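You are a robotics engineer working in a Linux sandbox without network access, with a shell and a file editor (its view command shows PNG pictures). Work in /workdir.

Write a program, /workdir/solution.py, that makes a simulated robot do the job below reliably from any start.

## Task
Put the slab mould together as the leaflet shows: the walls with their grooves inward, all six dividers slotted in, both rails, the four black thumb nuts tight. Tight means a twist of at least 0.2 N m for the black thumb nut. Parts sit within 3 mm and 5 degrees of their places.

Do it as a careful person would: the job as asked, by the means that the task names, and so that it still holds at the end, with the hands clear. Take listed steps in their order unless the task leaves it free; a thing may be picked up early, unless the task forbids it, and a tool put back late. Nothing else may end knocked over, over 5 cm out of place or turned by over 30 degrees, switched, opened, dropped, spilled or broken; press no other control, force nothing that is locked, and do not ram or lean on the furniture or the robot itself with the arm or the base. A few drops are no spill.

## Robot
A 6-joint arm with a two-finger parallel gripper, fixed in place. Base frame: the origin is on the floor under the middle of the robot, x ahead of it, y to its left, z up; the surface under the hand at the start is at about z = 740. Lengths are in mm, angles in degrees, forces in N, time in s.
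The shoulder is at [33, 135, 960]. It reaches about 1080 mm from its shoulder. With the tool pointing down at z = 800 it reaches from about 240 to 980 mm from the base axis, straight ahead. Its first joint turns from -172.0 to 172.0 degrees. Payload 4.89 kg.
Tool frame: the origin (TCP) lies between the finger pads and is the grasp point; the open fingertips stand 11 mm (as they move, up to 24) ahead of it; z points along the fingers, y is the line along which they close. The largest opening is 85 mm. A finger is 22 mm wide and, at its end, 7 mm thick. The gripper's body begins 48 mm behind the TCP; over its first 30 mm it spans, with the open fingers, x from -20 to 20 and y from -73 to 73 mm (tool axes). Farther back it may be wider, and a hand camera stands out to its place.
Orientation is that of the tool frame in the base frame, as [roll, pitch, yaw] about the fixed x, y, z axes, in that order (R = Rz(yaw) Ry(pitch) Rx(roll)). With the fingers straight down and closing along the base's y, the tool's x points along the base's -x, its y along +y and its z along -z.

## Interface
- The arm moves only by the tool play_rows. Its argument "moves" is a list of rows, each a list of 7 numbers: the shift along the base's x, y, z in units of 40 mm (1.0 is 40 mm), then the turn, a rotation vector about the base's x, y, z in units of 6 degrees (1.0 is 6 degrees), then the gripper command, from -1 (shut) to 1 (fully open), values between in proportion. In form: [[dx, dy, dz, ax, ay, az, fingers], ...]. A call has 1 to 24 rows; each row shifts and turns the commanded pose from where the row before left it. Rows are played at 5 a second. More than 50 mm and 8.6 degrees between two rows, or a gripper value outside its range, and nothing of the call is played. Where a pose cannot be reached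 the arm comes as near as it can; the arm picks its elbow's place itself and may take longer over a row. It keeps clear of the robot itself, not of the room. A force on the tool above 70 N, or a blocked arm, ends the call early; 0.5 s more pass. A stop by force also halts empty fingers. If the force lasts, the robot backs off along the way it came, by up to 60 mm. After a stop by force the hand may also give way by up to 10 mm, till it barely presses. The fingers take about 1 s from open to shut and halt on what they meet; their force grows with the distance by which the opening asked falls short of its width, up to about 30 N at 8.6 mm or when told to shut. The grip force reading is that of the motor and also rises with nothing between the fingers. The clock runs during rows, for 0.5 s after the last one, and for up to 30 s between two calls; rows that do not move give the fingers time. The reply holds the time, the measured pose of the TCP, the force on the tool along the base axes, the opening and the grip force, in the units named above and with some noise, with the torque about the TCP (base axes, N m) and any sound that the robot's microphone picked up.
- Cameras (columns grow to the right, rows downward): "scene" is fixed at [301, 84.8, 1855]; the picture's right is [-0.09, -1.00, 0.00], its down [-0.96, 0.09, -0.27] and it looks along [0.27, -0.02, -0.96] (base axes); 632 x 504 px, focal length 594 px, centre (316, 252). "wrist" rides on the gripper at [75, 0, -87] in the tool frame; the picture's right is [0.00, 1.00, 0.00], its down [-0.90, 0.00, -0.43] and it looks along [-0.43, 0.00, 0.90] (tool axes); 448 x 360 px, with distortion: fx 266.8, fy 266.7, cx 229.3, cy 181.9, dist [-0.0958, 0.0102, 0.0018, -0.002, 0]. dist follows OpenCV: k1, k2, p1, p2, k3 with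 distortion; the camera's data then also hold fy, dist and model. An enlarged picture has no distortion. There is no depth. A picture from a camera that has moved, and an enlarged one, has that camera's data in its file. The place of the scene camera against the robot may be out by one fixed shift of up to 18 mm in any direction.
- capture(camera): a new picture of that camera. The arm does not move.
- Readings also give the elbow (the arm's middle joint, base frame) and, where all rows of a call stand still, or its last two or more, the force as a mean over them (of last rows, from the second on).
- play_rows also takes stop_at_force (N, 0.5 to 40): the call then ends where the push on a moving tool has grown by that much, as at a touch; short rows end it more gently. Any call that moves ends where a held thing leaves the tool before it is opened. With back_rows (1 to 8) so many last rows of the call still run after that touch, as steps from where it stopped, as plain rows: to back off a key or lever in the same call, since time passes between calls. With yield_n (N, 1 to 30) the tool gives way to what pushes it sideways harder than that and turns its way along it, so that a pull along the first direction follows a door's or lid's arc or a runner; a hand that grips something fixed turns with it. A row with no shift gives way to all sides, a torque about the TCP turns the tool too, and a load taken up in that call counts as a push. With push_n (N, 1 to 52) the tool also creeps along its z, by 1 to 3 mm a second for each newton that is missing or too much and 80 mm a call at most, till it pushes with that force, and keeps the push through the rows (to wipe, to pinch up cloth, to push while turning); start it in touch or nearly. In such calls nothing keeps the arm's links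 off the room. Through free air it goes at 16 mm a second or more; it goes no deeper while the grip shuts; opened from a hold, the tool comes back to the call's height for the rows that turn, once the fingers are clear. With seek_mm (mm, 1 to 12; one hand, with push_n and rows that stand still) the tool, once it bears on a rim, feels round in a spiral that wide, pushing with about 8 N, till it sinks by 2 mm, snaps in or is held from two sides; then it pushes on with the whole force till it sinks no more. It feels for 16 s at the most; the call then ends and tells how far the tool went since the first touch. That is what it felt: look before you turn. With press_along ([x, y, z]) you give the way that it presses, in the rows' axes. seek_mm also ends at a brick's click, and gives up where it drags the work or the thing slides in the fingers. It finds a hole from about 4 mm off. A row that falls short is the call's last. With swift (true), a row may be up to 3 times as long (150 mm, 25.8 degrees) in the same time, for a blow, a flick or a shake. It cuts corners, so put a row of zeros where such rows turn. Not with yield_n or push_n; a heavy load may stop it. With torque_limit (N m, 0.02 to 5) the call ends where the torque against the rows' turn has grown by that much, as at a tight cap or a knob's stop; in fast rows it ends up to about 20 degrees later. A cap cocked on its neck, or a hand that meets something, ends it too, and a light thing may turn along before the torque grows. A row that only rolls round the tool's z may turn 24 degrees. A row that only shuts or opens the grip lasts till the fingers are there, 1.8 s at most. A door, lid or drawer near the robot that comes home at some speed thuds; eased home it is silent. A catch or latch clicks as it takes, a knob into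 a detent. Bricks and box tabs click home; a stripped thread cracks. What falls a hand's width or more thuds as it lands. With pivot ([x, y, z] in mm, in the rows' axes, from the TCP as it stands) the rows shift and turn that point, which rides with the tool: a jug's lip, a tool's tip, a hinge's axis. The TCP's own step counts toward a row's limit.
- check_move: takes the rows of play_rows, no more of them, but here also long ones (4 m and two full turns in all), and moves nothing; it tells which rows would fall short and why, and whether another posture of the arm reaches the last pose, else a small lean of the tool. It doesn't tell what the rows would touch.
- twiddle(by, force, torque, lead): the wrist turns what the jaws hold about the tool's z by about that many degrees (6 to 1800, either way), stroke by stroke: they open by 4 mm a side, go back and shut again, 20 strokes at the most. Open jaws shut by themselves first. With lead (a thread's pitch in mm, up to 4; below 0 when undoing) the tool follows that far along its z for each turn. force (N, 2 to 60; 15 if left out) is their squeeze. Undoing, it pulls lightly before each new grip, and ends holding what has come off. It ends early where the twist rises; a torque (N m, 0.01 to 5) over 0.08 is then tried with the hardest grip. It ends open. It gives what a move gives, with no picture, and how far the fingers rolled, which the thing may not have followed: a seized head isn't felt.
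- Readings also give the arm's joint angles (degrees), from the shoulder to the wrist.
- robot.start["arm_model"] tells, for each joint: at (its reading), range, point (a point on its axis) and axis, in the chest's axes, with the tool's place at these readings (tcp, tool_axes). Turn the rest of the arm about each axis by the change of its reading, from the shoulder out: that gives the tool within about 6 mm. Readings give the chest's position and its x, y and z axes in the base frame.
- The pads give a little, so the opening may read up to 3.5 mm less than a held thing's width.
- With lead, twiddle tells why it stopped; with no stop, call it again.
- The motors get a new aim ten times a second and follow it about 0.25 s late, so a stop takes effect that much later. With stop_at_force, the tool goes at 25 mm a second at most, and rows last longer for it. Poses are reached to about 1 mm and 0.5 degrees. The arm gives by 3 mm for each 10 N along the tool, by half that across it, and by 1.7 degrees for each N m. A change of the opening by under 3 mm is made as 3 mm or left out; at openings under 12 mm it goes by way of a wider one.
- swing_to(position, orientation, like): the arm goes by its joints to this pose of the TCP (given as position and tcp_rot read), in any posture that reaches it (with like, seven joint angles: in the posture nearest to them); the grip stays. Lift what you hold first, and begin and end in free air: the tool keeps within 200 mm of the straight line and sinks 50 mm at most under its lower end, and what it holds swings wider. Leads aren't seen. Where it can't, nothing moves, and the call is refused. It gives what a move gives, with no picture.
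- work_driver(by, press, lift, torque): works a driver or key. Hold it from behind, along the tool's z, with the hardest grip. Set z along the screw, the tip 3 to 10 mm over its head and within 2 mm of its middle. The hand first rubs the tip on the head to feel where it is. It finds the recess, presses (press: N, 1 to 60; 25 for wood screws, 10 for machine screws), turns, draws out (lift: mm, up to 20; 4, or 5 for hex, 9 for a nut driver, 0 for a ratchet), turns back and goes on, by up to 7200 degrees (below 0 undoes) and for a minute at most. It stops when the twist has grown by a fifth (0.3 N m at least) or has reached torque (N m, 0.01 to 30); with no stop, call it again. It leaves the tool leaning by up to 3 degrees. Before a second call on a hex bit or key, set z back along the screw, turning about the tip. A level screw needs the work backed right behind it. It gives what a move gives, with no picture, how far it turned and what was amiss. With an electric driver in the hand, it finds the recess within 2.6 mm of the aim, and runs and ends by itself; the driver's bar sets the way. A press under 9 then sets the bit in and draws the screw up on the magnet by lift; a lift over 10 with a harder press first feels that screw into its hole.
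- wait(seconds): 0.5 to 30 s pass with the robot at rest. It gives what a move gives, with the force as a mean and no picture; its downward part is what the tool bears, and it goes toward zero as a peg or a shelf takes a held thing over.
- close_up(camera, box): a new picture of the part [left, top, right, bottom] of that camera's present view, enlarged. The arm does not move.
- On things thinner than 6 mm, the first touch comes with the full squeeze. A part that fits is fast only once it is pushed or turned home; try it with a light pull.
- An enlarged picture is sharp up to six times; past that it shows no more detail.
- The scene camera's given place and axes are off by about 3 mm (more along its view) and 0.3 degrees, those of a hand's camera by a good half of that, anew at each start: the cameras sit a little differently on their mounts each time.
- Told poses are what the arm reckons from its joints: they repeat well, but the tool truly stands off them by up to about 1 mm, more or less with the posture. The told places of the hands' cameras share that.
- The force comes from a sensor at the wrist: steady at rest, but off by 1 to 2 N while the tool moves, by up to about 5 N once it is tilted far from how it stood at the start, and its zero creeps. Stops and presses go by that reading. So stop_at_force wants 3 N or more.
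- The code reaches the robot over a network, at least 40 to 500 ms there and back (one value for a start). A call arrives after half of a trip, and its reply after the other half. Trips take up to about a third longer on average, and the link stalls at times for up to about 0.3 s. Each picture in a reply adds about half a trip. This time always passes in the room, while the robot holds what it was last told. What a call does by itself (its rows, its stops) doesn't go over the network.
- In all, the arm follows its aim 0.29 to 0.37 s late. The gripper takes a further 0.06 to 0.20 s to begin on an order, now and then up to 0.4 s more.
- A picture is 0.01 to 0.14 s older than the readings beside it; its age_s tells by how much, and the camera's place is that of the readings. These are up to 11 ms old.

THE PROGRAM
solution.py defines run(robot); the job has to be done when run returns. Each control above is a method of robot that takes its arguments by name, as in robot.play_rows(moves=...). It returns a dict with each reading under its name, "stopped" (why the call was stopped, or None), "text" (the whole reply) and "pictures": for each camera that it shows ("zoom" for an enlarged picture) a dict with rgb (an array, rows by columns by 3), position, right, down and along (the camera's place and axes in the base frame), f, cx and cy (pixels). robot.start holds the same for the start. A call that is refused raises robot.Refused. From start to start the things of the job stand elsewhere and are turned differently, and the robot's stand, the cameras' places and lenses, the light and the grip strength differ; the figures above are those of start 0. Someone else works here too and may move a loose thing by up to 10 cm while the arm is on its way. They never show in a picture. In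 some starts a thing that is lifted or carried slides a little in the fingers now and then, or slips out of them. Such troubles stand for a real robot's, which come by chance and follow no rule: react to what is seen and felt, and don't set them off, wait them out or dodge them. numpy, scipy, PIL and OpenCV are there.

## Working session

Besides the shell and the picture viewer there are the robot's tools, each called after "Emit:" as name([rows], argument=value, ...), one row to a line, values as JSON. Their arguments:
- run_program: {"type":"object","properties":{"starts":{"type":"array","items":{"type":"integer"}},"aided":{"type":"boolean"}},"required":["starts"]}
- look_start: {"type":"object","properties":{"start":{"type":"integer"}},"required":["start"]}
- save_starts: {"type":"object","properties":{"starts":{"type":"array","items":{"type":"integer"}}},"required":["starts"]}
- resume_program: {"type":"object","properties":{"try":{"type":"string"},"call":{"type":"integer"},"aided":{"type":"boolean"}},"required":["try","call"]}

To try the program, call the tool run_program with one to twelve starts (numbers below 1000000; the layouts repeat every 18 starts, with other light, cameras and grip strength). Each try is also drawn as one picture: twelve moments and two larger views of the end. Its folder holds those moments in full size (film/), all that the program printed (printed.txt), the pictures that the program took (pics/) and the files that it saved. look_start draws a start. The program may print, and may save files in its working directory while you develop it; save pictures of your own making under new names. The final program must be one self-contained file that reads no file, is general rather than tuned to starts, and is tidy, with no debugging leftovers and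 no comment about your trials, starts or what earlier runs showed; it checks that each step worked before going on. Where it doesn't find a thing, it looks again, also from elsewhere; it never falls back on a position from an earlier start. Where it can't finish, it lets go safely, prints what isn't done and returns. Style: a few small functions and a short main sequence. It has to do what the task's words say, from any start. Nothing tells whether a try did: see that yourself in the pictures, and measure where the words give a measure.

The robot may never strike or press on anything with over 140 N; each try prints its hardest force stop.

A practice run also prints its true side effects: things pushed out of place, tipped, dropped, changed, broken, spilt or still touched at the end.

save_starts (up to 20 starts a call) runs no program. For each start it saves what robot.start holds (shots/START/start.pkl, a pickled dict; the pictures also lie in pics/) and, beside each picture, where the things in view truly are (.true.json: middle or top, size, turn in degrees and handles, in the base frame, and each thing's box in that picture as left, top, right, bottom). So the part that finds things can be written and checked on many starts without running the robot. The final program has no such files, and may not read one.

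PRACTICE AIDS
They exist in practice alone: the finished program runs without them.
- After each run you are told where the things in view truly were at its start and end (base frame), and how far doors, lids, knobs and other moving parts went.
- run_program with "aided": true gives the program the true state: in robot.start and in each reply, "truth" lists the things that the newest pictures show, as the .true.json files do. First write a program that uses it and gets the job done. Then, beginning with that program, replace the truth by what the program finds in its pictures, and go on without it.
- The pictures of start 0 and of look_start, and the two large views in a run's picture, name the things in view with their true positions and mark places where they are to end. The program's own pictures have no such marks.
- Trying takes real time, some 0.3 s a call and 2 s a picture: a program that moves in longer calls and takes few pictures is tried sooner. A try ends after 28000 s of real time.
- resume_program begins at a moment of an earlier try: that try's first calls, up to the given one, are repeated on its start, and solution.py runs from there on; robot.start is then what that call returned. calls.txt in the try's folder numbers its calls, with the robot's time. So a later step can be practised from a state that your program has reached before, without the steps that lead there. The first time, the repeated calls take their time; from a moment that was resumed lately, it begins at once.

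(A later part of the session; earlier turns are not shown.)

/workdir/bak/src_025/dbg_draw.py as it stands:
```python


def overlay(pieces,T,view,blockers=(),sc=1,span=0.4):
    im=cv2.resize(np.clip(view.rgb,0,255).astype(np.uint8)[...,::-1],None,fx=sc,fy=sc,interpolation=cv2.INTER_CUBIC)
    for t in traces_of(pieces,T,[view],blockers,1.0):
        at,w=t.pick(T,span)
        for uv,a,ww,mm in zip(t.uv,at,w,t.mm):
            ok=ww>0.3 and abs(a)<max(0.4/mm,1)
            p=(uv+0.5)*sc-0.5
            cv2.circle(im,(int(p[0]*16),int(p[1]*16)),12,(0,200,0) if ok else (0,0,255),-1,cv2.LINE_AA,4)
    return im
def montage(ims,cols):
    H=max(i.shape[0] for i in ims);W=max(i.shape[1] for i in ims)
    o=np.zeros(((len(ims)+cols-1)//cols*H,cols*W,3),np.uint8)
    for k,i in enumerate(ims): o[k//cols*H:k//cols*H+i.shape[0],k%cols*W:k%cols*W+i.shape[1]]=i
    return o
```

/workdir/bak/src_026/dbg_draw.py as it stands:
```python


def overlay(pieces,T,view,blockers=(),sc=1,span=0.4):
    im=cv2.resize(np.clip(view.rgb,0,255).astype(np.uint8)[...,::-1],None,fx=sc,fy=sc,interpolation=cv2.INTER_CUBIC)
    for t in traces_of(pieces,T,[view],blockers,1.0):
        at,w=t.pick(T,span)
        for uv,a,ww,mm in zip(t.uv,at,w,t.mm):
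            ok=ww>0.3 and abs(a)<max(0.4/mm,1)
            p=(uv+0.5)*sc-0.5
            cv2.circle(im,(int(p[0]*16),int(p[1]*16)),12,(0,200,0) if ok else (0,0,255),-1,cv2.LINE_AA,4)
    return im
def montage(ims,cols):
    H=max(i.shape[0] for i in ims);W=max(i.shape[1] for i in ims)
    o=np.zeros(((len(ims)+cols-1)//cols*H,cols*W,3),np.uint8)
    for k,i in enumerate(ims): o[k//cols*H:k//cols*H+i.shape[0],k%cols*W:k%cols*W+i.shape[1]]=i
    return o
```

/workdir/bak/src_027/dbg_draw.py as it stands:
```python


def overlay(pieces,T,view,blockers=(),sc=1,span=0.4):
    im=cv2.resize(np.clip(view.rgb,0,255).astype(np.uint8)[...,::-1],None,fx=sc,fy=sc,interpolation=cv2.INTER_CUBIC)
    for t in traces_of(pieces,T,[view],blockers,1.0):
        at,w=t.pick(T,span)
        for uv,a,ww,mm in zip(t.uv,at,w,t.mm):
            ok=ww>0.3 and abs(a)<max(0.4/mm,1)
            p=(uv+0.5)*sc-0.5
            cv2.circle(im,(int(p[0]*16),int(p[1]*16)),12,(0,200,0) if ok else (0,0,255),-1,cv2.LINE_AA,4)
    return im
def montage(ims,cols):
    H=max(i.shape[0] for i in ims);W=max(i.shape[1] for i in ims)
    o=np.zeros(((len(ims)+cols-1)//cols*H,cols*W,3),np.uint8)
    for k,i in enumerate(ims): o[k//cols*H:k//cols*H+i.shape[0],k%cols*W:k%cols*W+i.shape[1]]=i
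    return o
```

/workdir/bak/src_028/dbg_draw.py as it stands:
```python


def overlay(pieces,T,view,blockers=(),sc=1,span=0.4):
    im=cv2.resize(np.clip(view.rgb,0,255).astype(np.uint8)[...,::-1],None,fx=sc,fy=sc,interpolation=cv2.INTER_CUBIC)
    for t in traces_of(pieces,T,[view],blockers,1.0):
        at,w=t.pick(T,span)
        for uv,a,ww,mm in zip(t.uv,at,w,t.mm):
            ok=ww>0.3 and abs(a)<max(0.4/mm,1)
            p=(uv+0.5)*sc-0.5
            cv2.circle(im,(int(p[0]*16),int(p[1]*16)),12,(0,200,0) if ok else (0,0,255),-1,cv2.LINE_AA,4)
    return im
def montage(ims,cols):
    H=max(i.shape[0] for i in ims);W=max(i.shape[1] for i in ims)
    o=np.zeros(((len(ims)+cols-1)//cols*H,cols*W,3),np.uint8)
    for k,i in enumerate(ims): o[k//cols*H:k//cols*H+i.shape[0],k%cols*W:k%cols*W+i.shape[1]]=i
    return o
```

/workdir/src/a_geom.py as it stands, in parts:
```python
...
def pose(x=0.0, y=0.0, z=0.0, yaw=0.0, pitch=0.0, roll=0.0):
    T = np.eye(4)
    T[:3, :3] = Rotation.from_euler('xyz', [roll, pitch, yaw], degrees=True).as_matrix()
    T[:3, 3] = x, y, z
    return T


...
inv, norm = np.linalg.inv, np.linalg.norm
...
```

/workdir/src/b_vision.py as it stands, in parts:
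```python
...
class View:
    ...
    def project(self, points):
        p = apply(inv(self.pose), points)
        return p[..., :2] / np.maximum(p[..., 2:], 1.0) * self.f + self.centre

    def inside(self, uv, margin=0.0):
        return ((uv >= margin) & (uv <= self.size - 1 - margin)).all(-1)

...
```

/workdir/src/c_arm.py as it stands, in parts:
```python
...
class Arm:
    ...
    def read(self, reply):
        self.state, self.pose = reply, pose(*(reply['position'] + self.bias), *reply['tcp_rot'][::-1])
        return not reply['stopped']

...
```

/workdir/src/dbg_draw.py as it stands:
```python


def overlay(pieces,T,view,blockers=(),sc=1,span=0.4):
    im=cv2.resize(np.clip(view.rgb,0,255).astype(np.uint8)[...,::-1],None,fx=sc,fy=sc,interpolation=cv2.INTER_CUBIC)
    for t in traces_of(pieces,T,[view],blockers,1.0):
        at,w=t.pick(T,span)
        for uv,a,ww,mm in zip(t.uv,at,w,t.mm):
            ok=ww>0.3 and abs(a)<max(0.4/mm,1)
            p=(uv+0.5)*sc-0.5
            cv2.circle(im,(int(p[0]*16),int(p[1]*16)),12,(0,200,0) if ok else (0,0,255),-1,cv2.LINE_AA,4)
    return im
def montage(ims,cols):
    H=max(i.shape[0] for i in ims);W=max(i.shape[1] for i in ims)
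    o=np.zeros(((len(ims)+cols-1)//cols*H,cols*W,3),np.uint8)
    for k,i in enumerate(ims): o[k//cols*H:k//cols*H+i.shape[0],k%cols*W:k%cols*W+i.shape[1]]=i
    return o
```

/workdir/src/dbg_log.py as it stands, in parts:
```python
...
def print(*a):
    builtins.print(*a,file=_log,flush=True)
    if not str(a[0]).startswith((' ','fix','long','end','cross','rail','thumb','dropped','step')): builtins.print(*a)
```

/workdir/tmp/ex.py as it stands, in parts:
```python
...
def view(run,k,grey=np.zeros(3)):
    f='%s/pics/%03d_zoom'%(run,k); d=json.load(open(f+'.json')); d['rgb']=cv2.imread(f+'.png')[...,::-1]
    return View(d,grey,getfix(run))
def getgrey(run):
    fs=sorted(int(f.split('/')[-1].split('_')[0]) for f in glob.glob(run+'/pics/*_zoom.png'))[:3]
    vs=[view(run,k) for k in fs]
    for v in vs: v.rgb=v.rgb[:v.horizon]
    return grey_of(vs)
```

```bash
cd /workdir; cat src/dbg_inject.py src/dbg_drag.py; grep -n -B28 -A10 "HARD" runs/032_start168/log.txt | cut -c1-220
```

```text
# injects slips out of the fingers at random moments of a carry
_start=int(os.getcwd().split('start')[-1]); _rng=np.random.default_rng(_start); _S=dict(n=None,drops=0,job=None,truth={})
P_DROP,MAX_DROPS,ROWS=0.3,4,(2,20)
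_take=Handler.take
def take(self,shape,T,grip,beyond=0.0):
    _S['n']=None; _S['job']=self
    _take(self,shape,T,grip,beyond)
    if _S['drops']<MAX_DROPS and _rng.random()<(P_DROP/3 if beyond else P_DROP): _S['n']=int(_rng.integers(*ROWS))
Handler.take=take
_play=Arm.play
def play(self,rows,**options):
    job=_S['job']
    if _S['n'] is None or options or not job.held: return _play(self,rows,**options)
    if len(rows)<=_S['n']:
        _S['n']-=len(rows); return _play(self,rows)
    n=_S['n']; _S['n']=None; _S['drops']+=1
    rows=rows[:n+3]+self.still(max(0,n+3-len(rows)))
    w=(self.state['grip_width']+12)/42.5-1
    rows=[r if k<max(n-2,0) else r[:6]+[w] for k,r in enumerate(rows)]
    try: _play(self,rows); _play(self,self.still(5))
    except Trouble: pass
    print('  DROP',self.pose[:3,3].round(),apply(inv(job.base),self.pose[:3,3]).round())
    raise Trouble('injected')
Arm.play=play
_ask=Arm.ask; _KEYS=set()
def ask(self,control,**a):
    r=_ask(self,control,**a)
    if control=='close_up' and _S.get('hunting'): _S['seen'].extend(r.get('truth',[]))
    if control!='close_up' and ('force' in (r.get('stopped') or '') and 'stop_at_force' not in a or 'blocked' in (r.get('stopped') or '')): print('  HARD',r['stopped'][:100],r['position'],r['force'])
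    if control=='close_up': _S['last']=r.get('truth',[])
    if control not in ('close_up','check_move'):
        for k in r:
            if k.startswith('out of reach'): print('  SHORT',str(r[k])[:90],np.round(r['position']),sys._getframe(4).f_code.co_name)
    return r
Arm.ask=ask
_hunt=Bench.hunt
def hunt(self,shape,near):
    _S['hunting']=True; _S['seen']=[]; T=None
    try:
        T=_hunt(self,shape,near); return T
    finally:
        _S['hunting']=False
        known=[apply(K,(0,0,-shape.size[2]/2)) for s,K in self.parts() if s is shape]
        ts={tuple(np.round(t['centre'])):t for t in _S['seen'] if t['name'].endswith(shape.name) and not any(norm(np.array(t['centre'])-k)<9 for k in known)}
        print('  truth',[([int(v) for v in c],round(t['tilt']),apply(inv(self.base),c).round().astype(int).tolist()) for c,t in list(ts.items())[:2]])
Bench.hunt=hunt
_screw=Job.screw
def screw(self,seat):
    r=_screw(self,seat); _S.setdefault('nuts',[]).append((seat,self.gripped)); return r
Job.screw=screw
_let_go=Job.let_go
def let_go(self):
    if len(self.placed)==16 and RETIGHT:
        arm=self.arm
        for seat,g in _S['nuts'][-4:]:
            tool=self.base@seat@inv(g); arm.opening=37.; self.travel(above(tool)); arm.move(raised(tool,20)); arm.feel(tool)
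            arm.read(arm.ask('twiddle',by=360,lead=1.0,torque=0.2)); print('  again',arm.state['fingers rolled'],arm.state['strokes'],arm.state['stopped'][:90])
            arm.move(raised(arm.pose,30),step=12.,rest=0)
        print(' '+arm.state['text'][:0])
    _let_go(self)
Job.let_go=let_go
RETIGHT=_start%4==0

import pickle
_sl=Handler.sight_loose
def sight_loose(self,shape,T):
    found=None
    try:
        found=_sl(self,shape,T); return found
    finally:
        F=T if found is None else found; c=apply(F,(0,0,-shape.size[2]/2))
        ts=sorted((norm(np.array(t['centre'])-c),k,t) for k,t in enumerate(_S['last']) if t['name'].endswith(shape.name))
        if ts and shape is not NUT:
            e=apply(inv(F),ts[0][2]['centre'])[:2]
            if found is None or abs(e).max()>1.7 or ts[0][2]['tilt']>2: print('  lerr',e.round(1),ts[0][2]['tilt'])
Handler.sight_loose=sight_loose


_play2=Arm.play
def play2(self,rows,**o):
    try: return _play2(self,rows,**o)
    except Trouble as t:
        if 'injected' in str(t): _S['job'].snags=[np.zeros((1,3))]*2
        raise
Arm.play=play2
P_DROP,MAX_DROPS,ROWS=0.5,5,(8,22)
70-  DROP [ 476. -474.  928.] [ 315. -145.  169.]
71-end wall: injected
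72-  hunt 0 [ 730.6 -461.1  748.2] 90 2.55 [1, 1, 1, 1] True
73-  truth [([729, -462, 748], 90, [316, 108, -11])]
74-  drag [ 731. -461.  748.] [39.  7.  0.] [ 39.3   4.9 -11.3] [-2.8, -0.2, 6.6] None
75-  hunt 0 [ 768.  -456.2  747.7] 91 2.66 [1, 1, 1, 1] True
76-  truth [([767, -457, 748], 90, [312, 147, -11])]
77-  grip 14.8 4.6 45.0 False 1 [  0. -25. -22.]
78-  closed 0.0 [-0.6, 1.0, -0.1] 23.3 [ 0.04  0.49  3.19 -0.22 -0.14  0.12]
79-end wall: the fingers missed the end wall
80-  hunt 0 [ 724.4 -515.6  748.2] 91 3.69 [1, 2, 1, 2] True
81-  truth [([724, -517, 748], 90, [370, 101, -11])]
82-  grip 15.0 -0.7 45.0 False 1 [  0. -25. -22.]
83-  closed 45.2 [-0.7, 1.0, 0.1] 27.2 [-0.69 -0.07  4.05  0.18  0.03  0.13]
84-  DROP [ 558. -288.  982.] [133. -54. 223.]
85-end wall: injected
86-  hunt 0 [ 601.  -369.3  796.8] 72 2.33 [1, 1, 1, 2] True
87-  truth [([600, -370, 797], 72, [218, -16, 38])]
88-  grip 5.6 5.3 45.0 False 18 [  9.  27. -23.]
89-  closed 45.2 [-1.3, 0.8, 0.3] 27.6 [ 0.61 -0.13  3.31 -0.25  0.37 -0.12]
90-  toppled 0.0
91-end wall: the end wall has left the fingers
92-  hunt 0 [486.2 194.9 748.3] 88 2.53 [1, 1, 1, 1] True
93-  truth [([486, 195, 748], 90, [-352, -103, -12])]
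94-  grip 14.4 -0.6 45.0 False 2 [  0.  25. -23.]
95-  closed 45.2 [-1.0, 1.0, 0.5] 27.8 [ 0.12 -0.66  4.79  0.11 -0.1  -0.13]
96-  toppled 15.6
97-  down 0 14.4 [-0.9  0.6  6. ] [387. -11. 760.]
98:  HARD stopped in row 1: the force on the tool passed its limit at 70 N (the readings are from after the st [385.8, -9.8, 765.6] [-2.9, 1.8, -0.2]
99-end wall: stopped in row 1: the force on the tool passed its limit at 70 N (the readings are from after the stop)
100-  down 0 15.9 [ 0.2 -0.   4.6] [387. -11. 760.]
101-  mould [-0.05 -0.   -0.   -0.    0.   -0.01] 1.0 4
102-  seen long wall [  0.6  -91.39  45.02] 0.13 0.94
103-  seen long wall [-0.67 91.55 45.01] 179.75 0.98
104-  seen end wall [-116.98    1.23   45.  ] -89.94 0.83
105-  grip 19.5 0.1 16.0 True 0 [ 0.  0. -5.]
106-  sides [-1.44, -0.4]
107-  loose [ 0.61  0.09  0.2  -0.    0.07  0.17] [0.87] 2
108-  grip 19.7 0.1 16.0 True 0 [ 0.  0. -5.]
```

```bash
cd /workdir; grep -n -B22 -A10 "HARD" runs/032_start170/log.txt | cut -c1-220; echo ------; tail -60 runs/032_start165/log.txt | cut -c1-220
```

```text
84-  truth [([589, 158, 742], 90, [135, 362, -17])]
85-  grip 1.7 10.2 44.0 False 3 [ 45.  20. -22.]
86-  closed 0.0 [-1.7, 0.0, 9.2] 17.2 [-0.18 -1.56 -1.52 -0.11 -0.17  0.28]
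87-long divider: the fingers missed the long divider
88-  hunt 0 [613.5 160.2 742.8] 88 8.13 [2, 2, 2, 4] True
89-  truth [([613, 156, 742], 90, [159, 363, -17])]
90-  grip 2.9 11.2 44.0 False 2 [ 89.  20. -22.]
91-long divider: stopped in row 3: the held thing left the tool
92-long divider: stopped in row 3: the held thing left the tool
93-  hunt 0 [632.9 155.3 741.5] 89 19.22 [2, 2, 2, 4] True
94-  truth [([633, 154, 742], 90, [179, 363, -17])]
95-  grip 3.2 14.6 44.0 False 1 [ 89.  20. -22.]
96-  closed 0.0 [1.7, -0.9, 8.9] 17.0 [ 0.55  0.49 -1.88 -0.24 -0.15 -0.3 ]
97-long divider: the fingers missed the long divider
98-  hunt 0 [620.6 157.7 742.6] 89 17.34 [2, 2, 2, 4] True
99-  truth [([621, 154, 742], 90, [167, 362, -17])]
100-  grip 3.0 22.5 44.0 False 2 [-89. -20. -22.]
101-  closed 43.7 [-0.6, 0.7, 0.1] 26.6 [ 0.13  0.13 -1.58  0.07 -0.26  0.49]
102-  down 90 21.0 [-0.7  1.   0.5] [503. 247. 763.]
103-  hunt 0 [438.8 324.  742.4] 88 14.01 [2, 2, 2, 2] True
104-  truth [([443, 320, 742], 90, [-27, 508, -17])]
105-  grip 3.6 2.0 44.0 False 2 [  0. -20. -22.]
106:  HARD stopped in row 6: the force on the tool passed its limit at 70 N (the readings are from after the st [439.4, 324.4, 767.7] [-0.6, 0.2, 0.7]
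107-long divider: stopped in row 6: the force on the tool passed its limit at 70 N (the readings are from after the stop)
108-  hunt 0 [455.1 334.5 742.3] 91 15.56 [2, 2, 2, 2] True
109-  truth [([458, 332, 742], 90, [-14, 522, -17])]
110-  grip 3.7 6.0 44.0 False 1 [  0.  20. -22.]
111-  closed 43.9 [-0.4, 0.4, -0.2] 26.5 [-0.29  0.85 -0.84  0.12  0.06  0.13]
112-  toppled 4.1
113-  down 0 23.0 [-0.1 -0.   3.7] [446. 316. 761.]
114-  mould [-0.14 -0.11 -0.01 -0.    0.   -0.02] 1.0 4
115-  seen long wall [ -0.06 -91.31  45.02] -0.21 0.92
116-  seen long wall [ 0.06 90.64 45.03] 179.9 0.91
------
  seen long wall [  0.84 -91.19  45.04] 0.07 0.84
  seen long wall [ 0.73 91.68 45.06] -179.99 0.96
  seen end wall [-116.43   -0.22   45.01] -90.03 0.91
  seen end wall [117.26   0.09  45.  ] 90.02 0.96
  seen long divider [ -0.65 -27.02  44.  ] -179.93 0.9
  seen long divider [-0.62 27.08 44.  ] -179.97 0.84
  seen cross divider [-22.03  -0.06  44.  ] 90.27 0.94
  seen cross divider [22.07  0.01 44.  ] 90.24 0.96
  seen cross divider [-66.14   0.21  44.  ] 90.13 1.0
  seen cross divider [65.93 -0.12 44.  ] 90.18 0.96
  grip 5.3 0.9 20.0 True 0 [10.  0. 17.]
  loose [-1.52  0.03 -0.74 -0.   -0.03  0.02] [0.94] 2
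  grip 4.5 1.6 20.0 True 0 [10.  0. 17.]
  closed 20.1 [1.3, 0.6, 0.2] 20.6 [-0.18  0.38  0.45  0.28 -0.05  0.  ]
  held [ 0.16 -0.03  1.46  0.    1.06  0.13] 1.0 20.1 1665.8
  mould [ 0.    0.51  0.06 -0.   -0.   -0.02] 0.73 4
  settle [ 0.19  0.09 -0.06 -0.17 -0.01 -0.02] 0
  held [ 0.17 -0.05  0.38 -0.   -0.01  0.09] 0.97 20.1 1676.7
  settle [ 0.17 -0.14  0.5  -0.09  0.02  0.03] 0
  held [ 0.14 -0.05  0.37 -0.   -0.05  0.08] 0.98 20.1 1681.9
  lower True [-0.17  0.   -0.06] [ 0.67 -0.52  0.87] [0.6, 0.5, 4.3] [-0.12, 0.25, -0.02]
  press True -0.1
step rail 1702.4
  grip 5.3 2.4 20.0 True 8 [13.  0. 18.]
  loose [-0.17  0.41 -0.68  0.   -0.04 -0.06] [0.96] 2
  grip 4.6 3.1 20.0 True 8 [13.  0. 18.]
  closed 20.1 [1.1, 0.2, 0.4] 21.1 [ 0.49 -0.34 -0.22  0.3   0.15  0.18]
  held [-0.02 -0.14  0.38  0.    0.11  0.23] 0.94 20.1 1738.2
  mould [ 0.15 -0.24  0.02  0.    0.   -0.  ] 0.8 4
  settle [ 0.13 -0.15 -0.34  0.12 -0.14 -0.07] 6
  held [-0.13 -0.15  0.55  0.    0.42  0.12] 1.0 20.1 1766.0
  lower True [-0.05  0.03  0.07] [-0.02 -0.34  0.1 ] [1.4, -0.4, 1.5] [0.08, 0.13, -0.04]
  press True -0.3
step thumb nut 1787.6
  grip 6.2 0.0 25.0 True 0 [ 0.  0. 10.]
  loose [ 0.37 -0.37 -0.02  0.03  0.01  0.  ] [0.92] 1
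  grip 6.1 0.0 25.0 True 0 [ 0.  0. 10.]
  closed 25.1 [1.7, 0.6, -0.1] 20.7 [ 0.17 -0.28  0.7   0.25  0.01  0.25]
  DROP [ 612. -354.  906.] [-187.   33.  147.]
thumb nut: injected
  hunt 0 [ 628.9 -264.7  744.1] 93 0.05 [1, 1, 1, 1] True
  hunt 0 [ 605.5 -295.7  744.1] 93 0.05 [1, 1, 1, 1] True
  hunt 1 [ 842.  -114.4  749.9] 178 1.17 [1, 1, 1, 1] True
  truth [([842, -114, 748], 180, [-231, -297, -11])]
  drag [ 842. -114.  750.] [-22.  33.   0.] [-21.7  31.5 -13.3] [2.9, -1.1, 5.5] None
  hunt 0 [825.8 -89.  749.9] 178 1.17 [1, 1, 1, 1] True
  truth [([825, -88, 748], 180, [-202, -307, -11])]
  grip 6.3 47.7 25.0 False 42 [  5.   7. -26.]
  closed 25.1 [1.2, 0.5, -0.2] 20.7 [ 0.08  0.29  5.   -0.07  0.01 -0.03]
  down 96 1.7 [ 0.  -0.1  1. ] [614. -20. 764.]
  hunt 0 [606.8  -9.4 746.7] 69 0.21 [1, 1, 1, 1] True
  hunt 0 [527.8 147.6 749.7] 110 0.01 [1, 1, 1, 1] True
  hunt 1 [608.5 -11.6 748.5] 52 0.19 [1, 1, 1, 1] True
  hunt 1 [ 633.8 -257.4  744.2] 92 0.08 [1, 1, 1, 1] True
  hunt 2 [607.5  -9.3 750.3] 41 0.39 [1, 1, 1, 1] True
  hunt 2 [ 443.5 -150.2  752. ] 76 0.06 [1, 1, 1, 1] True
  hunt 3 [607.7  -9.  751.5] 60 0.28 [1, 1, 1, 1] True
  hunt 3 [ 445.7 -146.   757.7] 67 0.08 [1, 1, 1, 1] True
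  truth [([607, -9, 751], 39, [21, -243, -9])]
Stopped: a thumb nut is nowhere to be seen. Not in place: thumb nut.
```

```bash
cd /workdir; ls runs/032_start168 | head; grep -n -i "limit" runs/032_start168/calls.txt | cut -c1-300 | head; grep -n -i "limit" runs/032_start170/calls.txt | cut -c1-300 | head; head -5 runs/032_start168/calls.txt | cut -c1-300
```

```text
calls.txt
film
film.png
fit001_longdivider1_38.jpg
fit002_longdivider1_56.jpg
fit003_longdivider1_49.jpg
fit004_endwall5_62.jpg
fit005_longdivider6_56.jpg
fit006_longdivider7_68.jpg
fit007_longdivider7_51.jpg
1 0.8 s play_rows
2 3.7 s play_rows
3 3.7 s close_up
4 6.6 s play_rows
5 6.6 s close_up
```

```bash
cd /workdir; grep -v "s close_up$\|s play_rows$\|check_move$" runs/032_start168/calls.txt | cut -c1-200 | head -60; ls runs/032_start168 | grep -v "^fit" | head; cat runs/032_start168/printed.txt | tail -30 | cut -c1-300
```

```text
1045 1763.5 s twiddle
1047 1832.9 s twiddle
1049 1871.0 s twiddle
calls.txt
film
film.png
log.txt
pics
printed.txt
solution.py
The mould is together and its nuts are tight.
```

```bash
cd /workdir; sed -n 1,70p runs/032_start168/log.txt | cut -c1-200
```

```text
fix [-1.97  2.31 -2.25 -0.09  0.03 -0.09 -0.87 -0.26 -0.    0.08  0.07  0.1 ] [0.12 0.09 0.18 0.09 0.12 0.08]
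step long wall 83.4
  grip 20.1 0.1 24.0 True 0 [34.  0. -5.]
  sides [-2.87, -0.47]
  loose [ 0.23 -0.29  0.12  0.09  0.01  0.01] [0.99] 3
  grip 20.2 0.1 24.0 True 0 [34.  0. -5.]
  closed 24.0 [-0.7, 0.9, -0.2] 27.7 [ 0.16 -0.24 -0.95 -0.03  0.34 -0.33]
  DROP [547.  -4. 905.] [-151.  -52.  146.]
long wall: injected
  hunt 0 [551.  186.3 762.6] 0 1.66 [2, 2, 2, 2] True
  truth [([551, 186, 762], 0, [-340, -39, 2])]
  drag [551. 186. 763.] [16. 37.  0.] [ 16.   36.1 -11. ] [-0.4, -2.7, 7.3] None
  hunt 0 [567.6 222.3 762.8] 0 1.64 [2, 2, 2, 2] True
  truth [([568, 221, 762], 0, [-374, -20, 2])]
  mould [-0.07 -0.05  0.13 -0.    0.    0.01] 0.99 4
  grip 20.1 0.1 24.0 True 0 [-34.   0.  -5.]
  sides [-0.76, -2.89]
  loose [  0.52  -0.35   0.04   0.2   -0.07 179.97] [0.99] 3
  grip 20.1 0.1 24.0 True 0 [34.  0. -5.]
  closed 24.0 [-5.1, 0.8, 15.2] 28.3 [-0.41  0.4  -0.28 -0.1   0.03 -0.37]
  held [-0.09  0.18  0.13 -0.    0.02 -0.01] 0.88 24.0 274.4
  mould [ 0.11  0.15 -0.12  0.   -0.   -0.04] 0.99 4
  settle [-0.19  0.21 -0.32  0.16 -0.03 -0.11] 8
  held [-0.12  0.16  0.24  0.   -0.02  0.01] 0.86 24.0 293.4
  lower True [-0.03  0.08  0.1 ] [-0.44 -0.69  0.42] [-0.5, 0.8, 0.9] [0.0, 0.01, 0.0]
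  press True -0.1
step long wall 310.5
  grip 15.6 0.1 24.0 True 0 [-34.   0.  -5.]
  sides [-0.49, -3.01]
  loose [  -0.79    0.1     0.25   -0.02   -0.02 -179.91] [0.99] 3
  grip 15.9 0.1 24.0 True 0 [34.  0. -5.]
  closed 24.0 [0.5, 0.5, 0.6] 27.7 [-0.84 -0.09  0.22  0.2  -0.19 -0.09]
  held [ 0.18  0.37 -0.4  -0.    0.05 -0.06] 1.0 24.0 335.6
  mould [ 0.01 -1.02 -0.01 -0.   -0.    0.25] 0.85 4
  settle [-0.18 -0.14 -0.53  0.02  0.03  0.07] 4
  held [ 0.18  0.29 -0.5  -0.    0.04  0.03] 1.0 24.0 347.7
  rim [ 0.1  0.2 51.9] [-0.3, 0.5, 0.4]
  seek [ 0.9  0.  -0.2] [-0.4, 0.3, 0.3]  it sank and bears again, or is h
  lower False [ 0.77  0.01 -0.6 ] [ 0.86  0.01 -0.16] [-0.4, 0.3, 0.3] [-0.05, 0.04, 0.03]
  press True -0.2
step end wall 368.0
  mould [-0.16  1.2   0.05  0.    0.   -0.2 ] 1.0 4
  seen long wall [  0.44 -91.39  45.01] 0.12 0.95
  seen long wall [-0.66 91.42 45.01] 179.75 0.92
  grip 9.6 0.0 16.0 True 0 [ 0.  0. -5.]
  sides [-0.45, -1.48]
  loose [   0.1    -1.01    0.13    0.05    0.   -179.92] [0.9] 2
  grip 8.7 0.0 16.0 True 0 [ 0.  0. -5.]
  closed 15.9 [0.1, 0.9, 0.7] 28.2 [ 0.38 -0.18 -0.31 -0.33 -0.04 -0.18]
  held [ 0.04  0.16 -0.47 -0.   -0.02 -0.05] 0.92 15.9 395.8
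  mould [ 0.39 -0.3  -0.07  0.   -0.   -0.03] 0.96 4
  settle [ 0.18 -0.17 -0.27 -0.1  -0.05  0.04] 3
  held [ 0.04  0.16 -0.51 -0.   -0.04  0.01] 0.86 15.9 407.1
  lower True [ 0.03 -0.05 -0.03] [ 0.26  0.07 -0.03] [1.0, 0.9, 3.3] [-0.15, 0.24, 0.0]
  press True -0.2
step end wall 422.8
  grip 14.6 2.4 16.0 True 12 [-2.  0. -3.]
  sides [-1.77, -0.64]
  loose [ 0.11 -0.89  0.04  0.06 -0.14  0.39] [0.98] 2
  grip 13.6 2.4 16.0 True 12 [-2.  0. -3.]
  closed 15.9 [0.7, 1.4, 1.6] 27.8 [ 0.5  -0.54  0.03  0.05 -0.13 -0.12]
  DROP [ 707. -478.  905.] [330.  86. 146.]
end wall: injected
  hunt 0 [ 840.9 -508.5  748.4] 90 2.26 [1, 1, 1] True
  truth [([841, -510, 748], 90, [369, 218, -11])]
  hunt 0 [ 841.  -508.6  748.1] 90 2.25 [1, 1, 1] True
  truth [([841, -510, 748], 90, [369, 218, -11])]
  grip 10.7 5.7 45.0 False 0 [-50. -25. -22.]
  closed 44.8 [0.3, 0.5, 0.7] 27.1 [ 0.22 -0.35  2.79  0.36 -0.16  0.27]
  DROP [ 476. -474.  928.] [ 315. -145.  169.]
```

```bash
cd /workdir; ls runs/032_start165/pics | tail -5; ls runs/032_start165/pics | wc -l; cat tmp/ex.py; tail -5 runs/032_start165/calls.txt
```

```text
994_zoom.png
996_zoom.json
996_zoom.png
998_zoom.json
998_zoom.png
998
import json,sys,re,cv2,glob,numpy as np
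src=''.join(open(f).read() for f in sorted(glob.glob('/workdir/src/[a-z]_*.py')))+open('/workdir/src/dbg_draw.py').read()
exec(src); np.set_printoptions(suppress=True,precision=2,linewidth=200)
def getfix(run):
    l=[l for l in open(run+'/log.txt') if l.startswith('fix')][-1]
    return twist(np.array([float(x) for x in re.findall(r'-?\d+\.?\d*',l)][:6]))
def view(run,k,grey=np.zeros(3)):
    f='%s/pics/%03d_zoom'%(run,k); d=json.load(open(f+'.json')); d['rgb']=cv2.imread(f+'.png')[...,::-1]
    return View(d,grey,getfix(run))
def getgrey(run):
    fs=sorted(int(f.split('/')[-1].split('_')[0]) for f in glob.glob(run+'/pics/*_zoom.png'))[:3]
    vs=[view(run,k) for k in fs]
    for v in vs: v.rgb=v.rgb[:v.horizon]
    return grey_of(vs)
1161 2547.7 s play_rows
1162 2548.2 s close_up
1163 2550.0 s play_rows
1164 2551.3 s play_rows
1165 2553.4 s play_rows
```

```bash
cd /workdir; cat > tmp/n1.py <<'E'
exec(open('/workdir/tmp/ex.py').read())
run='runs/032_start165'
ks=sorted(int(f.split('/')[-1].split('_')[0]) for f in glob.glob(run+'/pics/*_zoom.png'))
g=getgrey(run); out=[]
for k in ks[-110:]:
    v=view(run,k,g); uv=v.project([(607,-9,751)])[0]
    if v.inside(uv[None],10)[0] and v.f>400:
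        r=int(35*v.f/norm(v.pose[:3,3]-(607,-9,751))); 
        im=cv2.getRectSubPix(v.rgb,(2*r,2*r),tuple(map(float,uv))); out.append(cv2.resize(im,(220,220))); print(k,v.pose[:3,3].round())
out=out[:12]+[np.zeros((220,220,3),np.float32)]*(12-len(out[:12]))
cv2.imwrite('tmp/o.png',np.vstack([np.hstack(out[i:i+4]) for i in (0,4,8)])[...,::-1])
E
python3 tmp/n1.py
```

```text
1081 [ 719.  128. 1107.]
1083 [ 474.   97. 1107.]
1085 [ 506. -145. 1108.]
1087 [ 750. -114. 1108.]
1090 [ 555.  310. 1108.]
1092 [ 358.  165. 1106.]
1134 [ 722.  125. 1107.]
1136 [ 475.  112. 1107.]
1138 [ 488. -133. 1107.]
1140 [ 735. -121. 1107.]
1162 [ 730.  117. 1106.]
1164 [ 484.  120. 1107.]
1166 [ 481. -128. 1108.]
1168 [ 728. -130. 1108.]
1215 [ 708.  128. 1107.]
1217 [ 464.   88. 1108.]
1219 [ 506. -154. 1108.]
1221 [ 747. -115. 1107.][ WARN:0@1.173] global loadsave.cpp:1063 imwrite_ Unsupported depth image for selected encoder is fallbacked to CV_8U.
```

View /workdir/tmp/o.png

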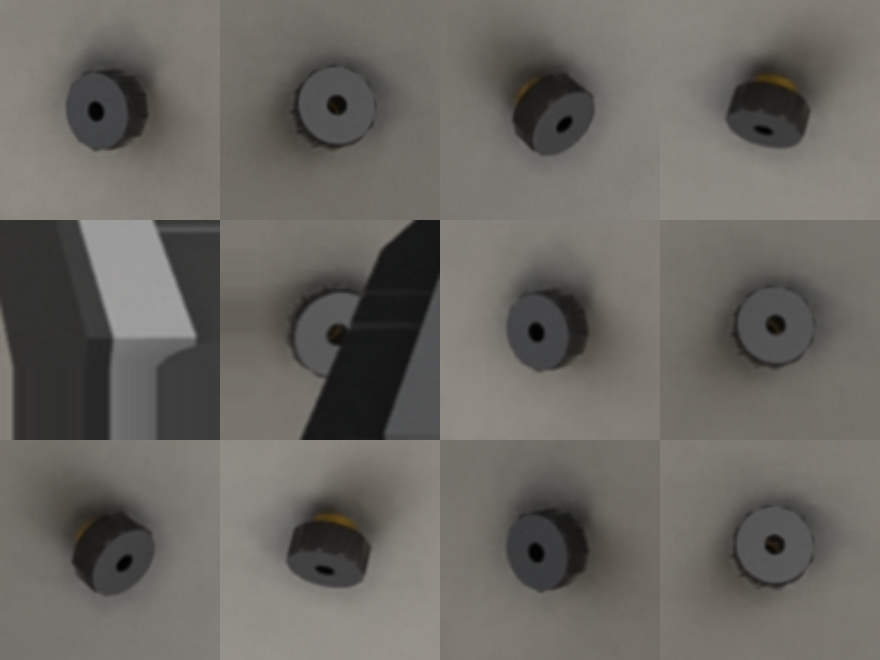

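```bash
cd /workdir; cat tmp/fb.py; cat tmp/dl.py; cat src/dbg_draw.py; grep -h -A3 "^thumb nut:" runs/02[7-9]_*/log.txt runs/03*/log.txt | grep hunt | cut -c1-100 | awk '{print $(NF-6),$(NF-5)}' | tr '\n' ';' | cut -c1-1500
```

```text
exec(open('/workdir/tmp/dl.py').read())
import time
def known(r,shape,prev):
    things=[(SH[n],T) for n,T in r['loose']]+[(SH[n],r['base']@T) for n,T in r['placed']]+prev
    alike=[(s.hull,T) for s,T in things if s.colour==shape.colour]+[(BOARD_BOXES,r['board']),(ROOM_BOXES[3:],r['room'])]
    if shape is NUT: alike+=[(np.array([[(-116,-93,0),(116,93,45)]]),r['base'])]
    if shape is RAIL: alike+=[(b,T) for b,T in r['stands'] if b[0,1,2]==20]
    return alike,[(s.hull,T) for s,T in things if s.colour!=shape.colour]
def draw(shape,P,v,layer=None):
    im=np.clip(v.rgb[...,::-1],0,255).astype(np.uint8).copy() if layer is None else cv2.cvtColor((layer*127+128).astype(np.uint8),cv2.COLOR_GRAY2BGR)
    C=grid_over(shape.hull[0]); uv=v.project(apply(P,C))
    for i,j in itertools.combinations(range(8),2):
        if (C[i]!=C[j]).sum()==1: cv2.line(im,tuple(int(x) for x in uv[i]),tuple(int(x) for x in uv[j]),(0,0,255) if C[i,2]+C[j,2] else (0,255,0),1)
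    return im
if __name__=='__main__':
    rng=np.random.default_rng(0); prev=[]; ims=[]; bad=0; R={}; F={}; SL=[]
    for r in recs():
        t=r['truth']; shape=SH[r['name']]
        if r['id'].endswith('.0'): prev=[]
        if not t or not any(mk(d,r).inside(mk(d,r).project(t['centre'])) for d in r['views']): continue
        views=[mk(d,r) for d in r['views']]; close=[mk(d,r) for d in r['close']]; alike,others=known(r,shape,prev); t0=time.time()
        near=np.array(t['centre'])+rng.uniform(-70,70,3); mid=lambda T:apply(T,(0,0,-shape.size[2]/2))
        shots=[(v,evidence(shape,v,r['room'],alike,others)) for v in views]; zs=[(v,evidence(shape,v,r['room'],alike,others)) for v in close]
        P=guess(shape,shots,near,130); e1=mid(P)-t['centre']
        P2,_=anneal(shape,P[None],zs,6); m2=merits(shape,P2[None],zs)[0]/len(zs)/shape.size[:2].prod(); e2=mid(P2)-t['centre']
        P2=right_way_up(shape,P2,close); tilt=tilt_of(P2); dt=min(abs(tilt-t['tilt']),abs(180-tilt-t['tilt']) if shape not in DIVIDERS+(NUT,) else 999)
        sl=[round(float(slotted(shape,w,close)),2) for w in (P2,P2@pose(z=-44,roll=180))] if shape in DIVIDERS else ''
        prev.append((shape,P2)); fail=norm(e2-(shape is LONG_WALL)*(e2@P2[:3,0])*P2[:3,0])>3.5 or dt>6; bad+=fail; R.setdefault(shape.name,[]).append(round(float(m2),2))
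        if sl: SL.append((round(sl[0]/max(sl[1],.01),1),r['id']))
        alike,others=known(r,shape,prev); shots=[(v,evidence(shape,v,r['room'],alike,others)) for v in views]; Q=guess(shape,shots,near,200)
        F.setdefault(shape.name,[]).append((round(float(merits(shape,Q[None],shots)[0]/max(1,sum(v.inside(v.project(mid(Q))) for v in views))/shape.size[:2].prod()),2),r['id'],apply(inv(r['board']),mid(Q)).round().tolist()))
        if fail or '-v' in sys.argv: print(r['id'],shape.name,t['tilt'],e1.round(),'|',e2.round(1),round(dt),round(m2,2),sl,'%.1fs'%(time.time()-t0),flush=True)
        if fail:
            k=int(np.argmin([norm(v.project(t['centre'])-v.centre) for v in views]))
            for im in (draw(shape,P2,close[0]),draw(shape,P2,close[-1])):
                im=cv2.resize(im,(300,240),interpolation=cv2.INTER_AREA); cv2.putText(im,r['id'],(3,14),0,0.5,(0,255,255),1); ims.append(im)
    print('bad',bad); cv2.imwrite('/workdir/tmp/o.png',montage(ims[:36],6))
    for k in R: print(k,'true',sorted(R[k])[:7],'false',sorted(F[k])[-3:])
    print(sorted(SL)[:10])
import pickle,glob,sys,os,numpy as np,cv2
sys.path.insert(0,'/workdir')
src=''.join(open(f).read() for f in sorted(glob.glob('/workdir/src/[a-z]_*.py'))+['/workdir/src/dbg_draw.py'])
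exec(compile(src,'sol','exec'))
np.set_printoptions(suppress=True,linewidth=200,precision=2)
SH={s.name:s for s,*_ in STEPS}
def mk(d,r):
    v=View.__new__(View); v.rgb=cv2.imdecode(d['rgb'],1).astype(np.float32); v.grey=r['grey']; v.fix=r['fix']; v.told=d['told']; v.f=d['f']; v.centre=d['centre']; v.size=np.array(v.rgb.shape[1::-1]); return v
def recs(pat='/workdir/runs/026_start*/log.pkl'):
    for f in sorted(glob.glob(pat)):
        for k,r in enumerate(pickle.load(open(f,'rb'))):
            r['id']='%s.%d'%(f.split('start')[1].split('/')[0],k); yield r


def overlay(pieces,T,view,blockers=(),sc=1,span=0.4):
    im=cv2.resize(np.clip(view.rgb,0,255).astype(np.uint8)[...,::-1],None,fx=sc,fy=sc,interpolation=cv2.INTER_CUBIC)
    for t in traces_of(pieces,T,[view],blockers,1.0):
        at,w=t.pick(T,span)
        for uv,a,ww,mm in zip(t.uv,at,w,t.mm):
            ok=ww>0.3 and abs(a)<max(0.4/mm,1)
            p=(uv+0.5)*sc-0.5
            cv2.circle(im,(int(p[0]*16),int(p[1]*16)),12,(0,200,0) if ok else (0,0,255),-1,cv2.LINE_AA,4)
    return im
def montage(ims,cols):
    H=max(i.shape[0] for i in ims);W=max(i.shape[1] for i in ims)
    o=np.zeros(((len(ims)+cols-1)//cols*H,cols*W,3),np.uint8)
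    for k,i in enumerate(ims): o[k//cols*H:k//cols*H+i.shape[0],k%cols*W:k%cols*W+i.shape[1]]=i
    return o
426. 748.4];384.2 747.8];747.9] 5;747.5] 5;] 36;747.7] 6;747.5] 1;747.5] 3;747.5] 6;747.7] 4;747.6] 3;747.3] 3;747.6] 5;747.3] 4;747.5] 4;747.7] 3;747.3] 0;747.3] 3;747.6] 4;747.5] 5;747.4] 2;747.4] 4;747.3] 3;747.3] 2;747.7] 4;747.4] 2;] 77;752.9] 82;78.4 751.6];5 0.71;93 0.05;93 0.05;178 1.17;
```

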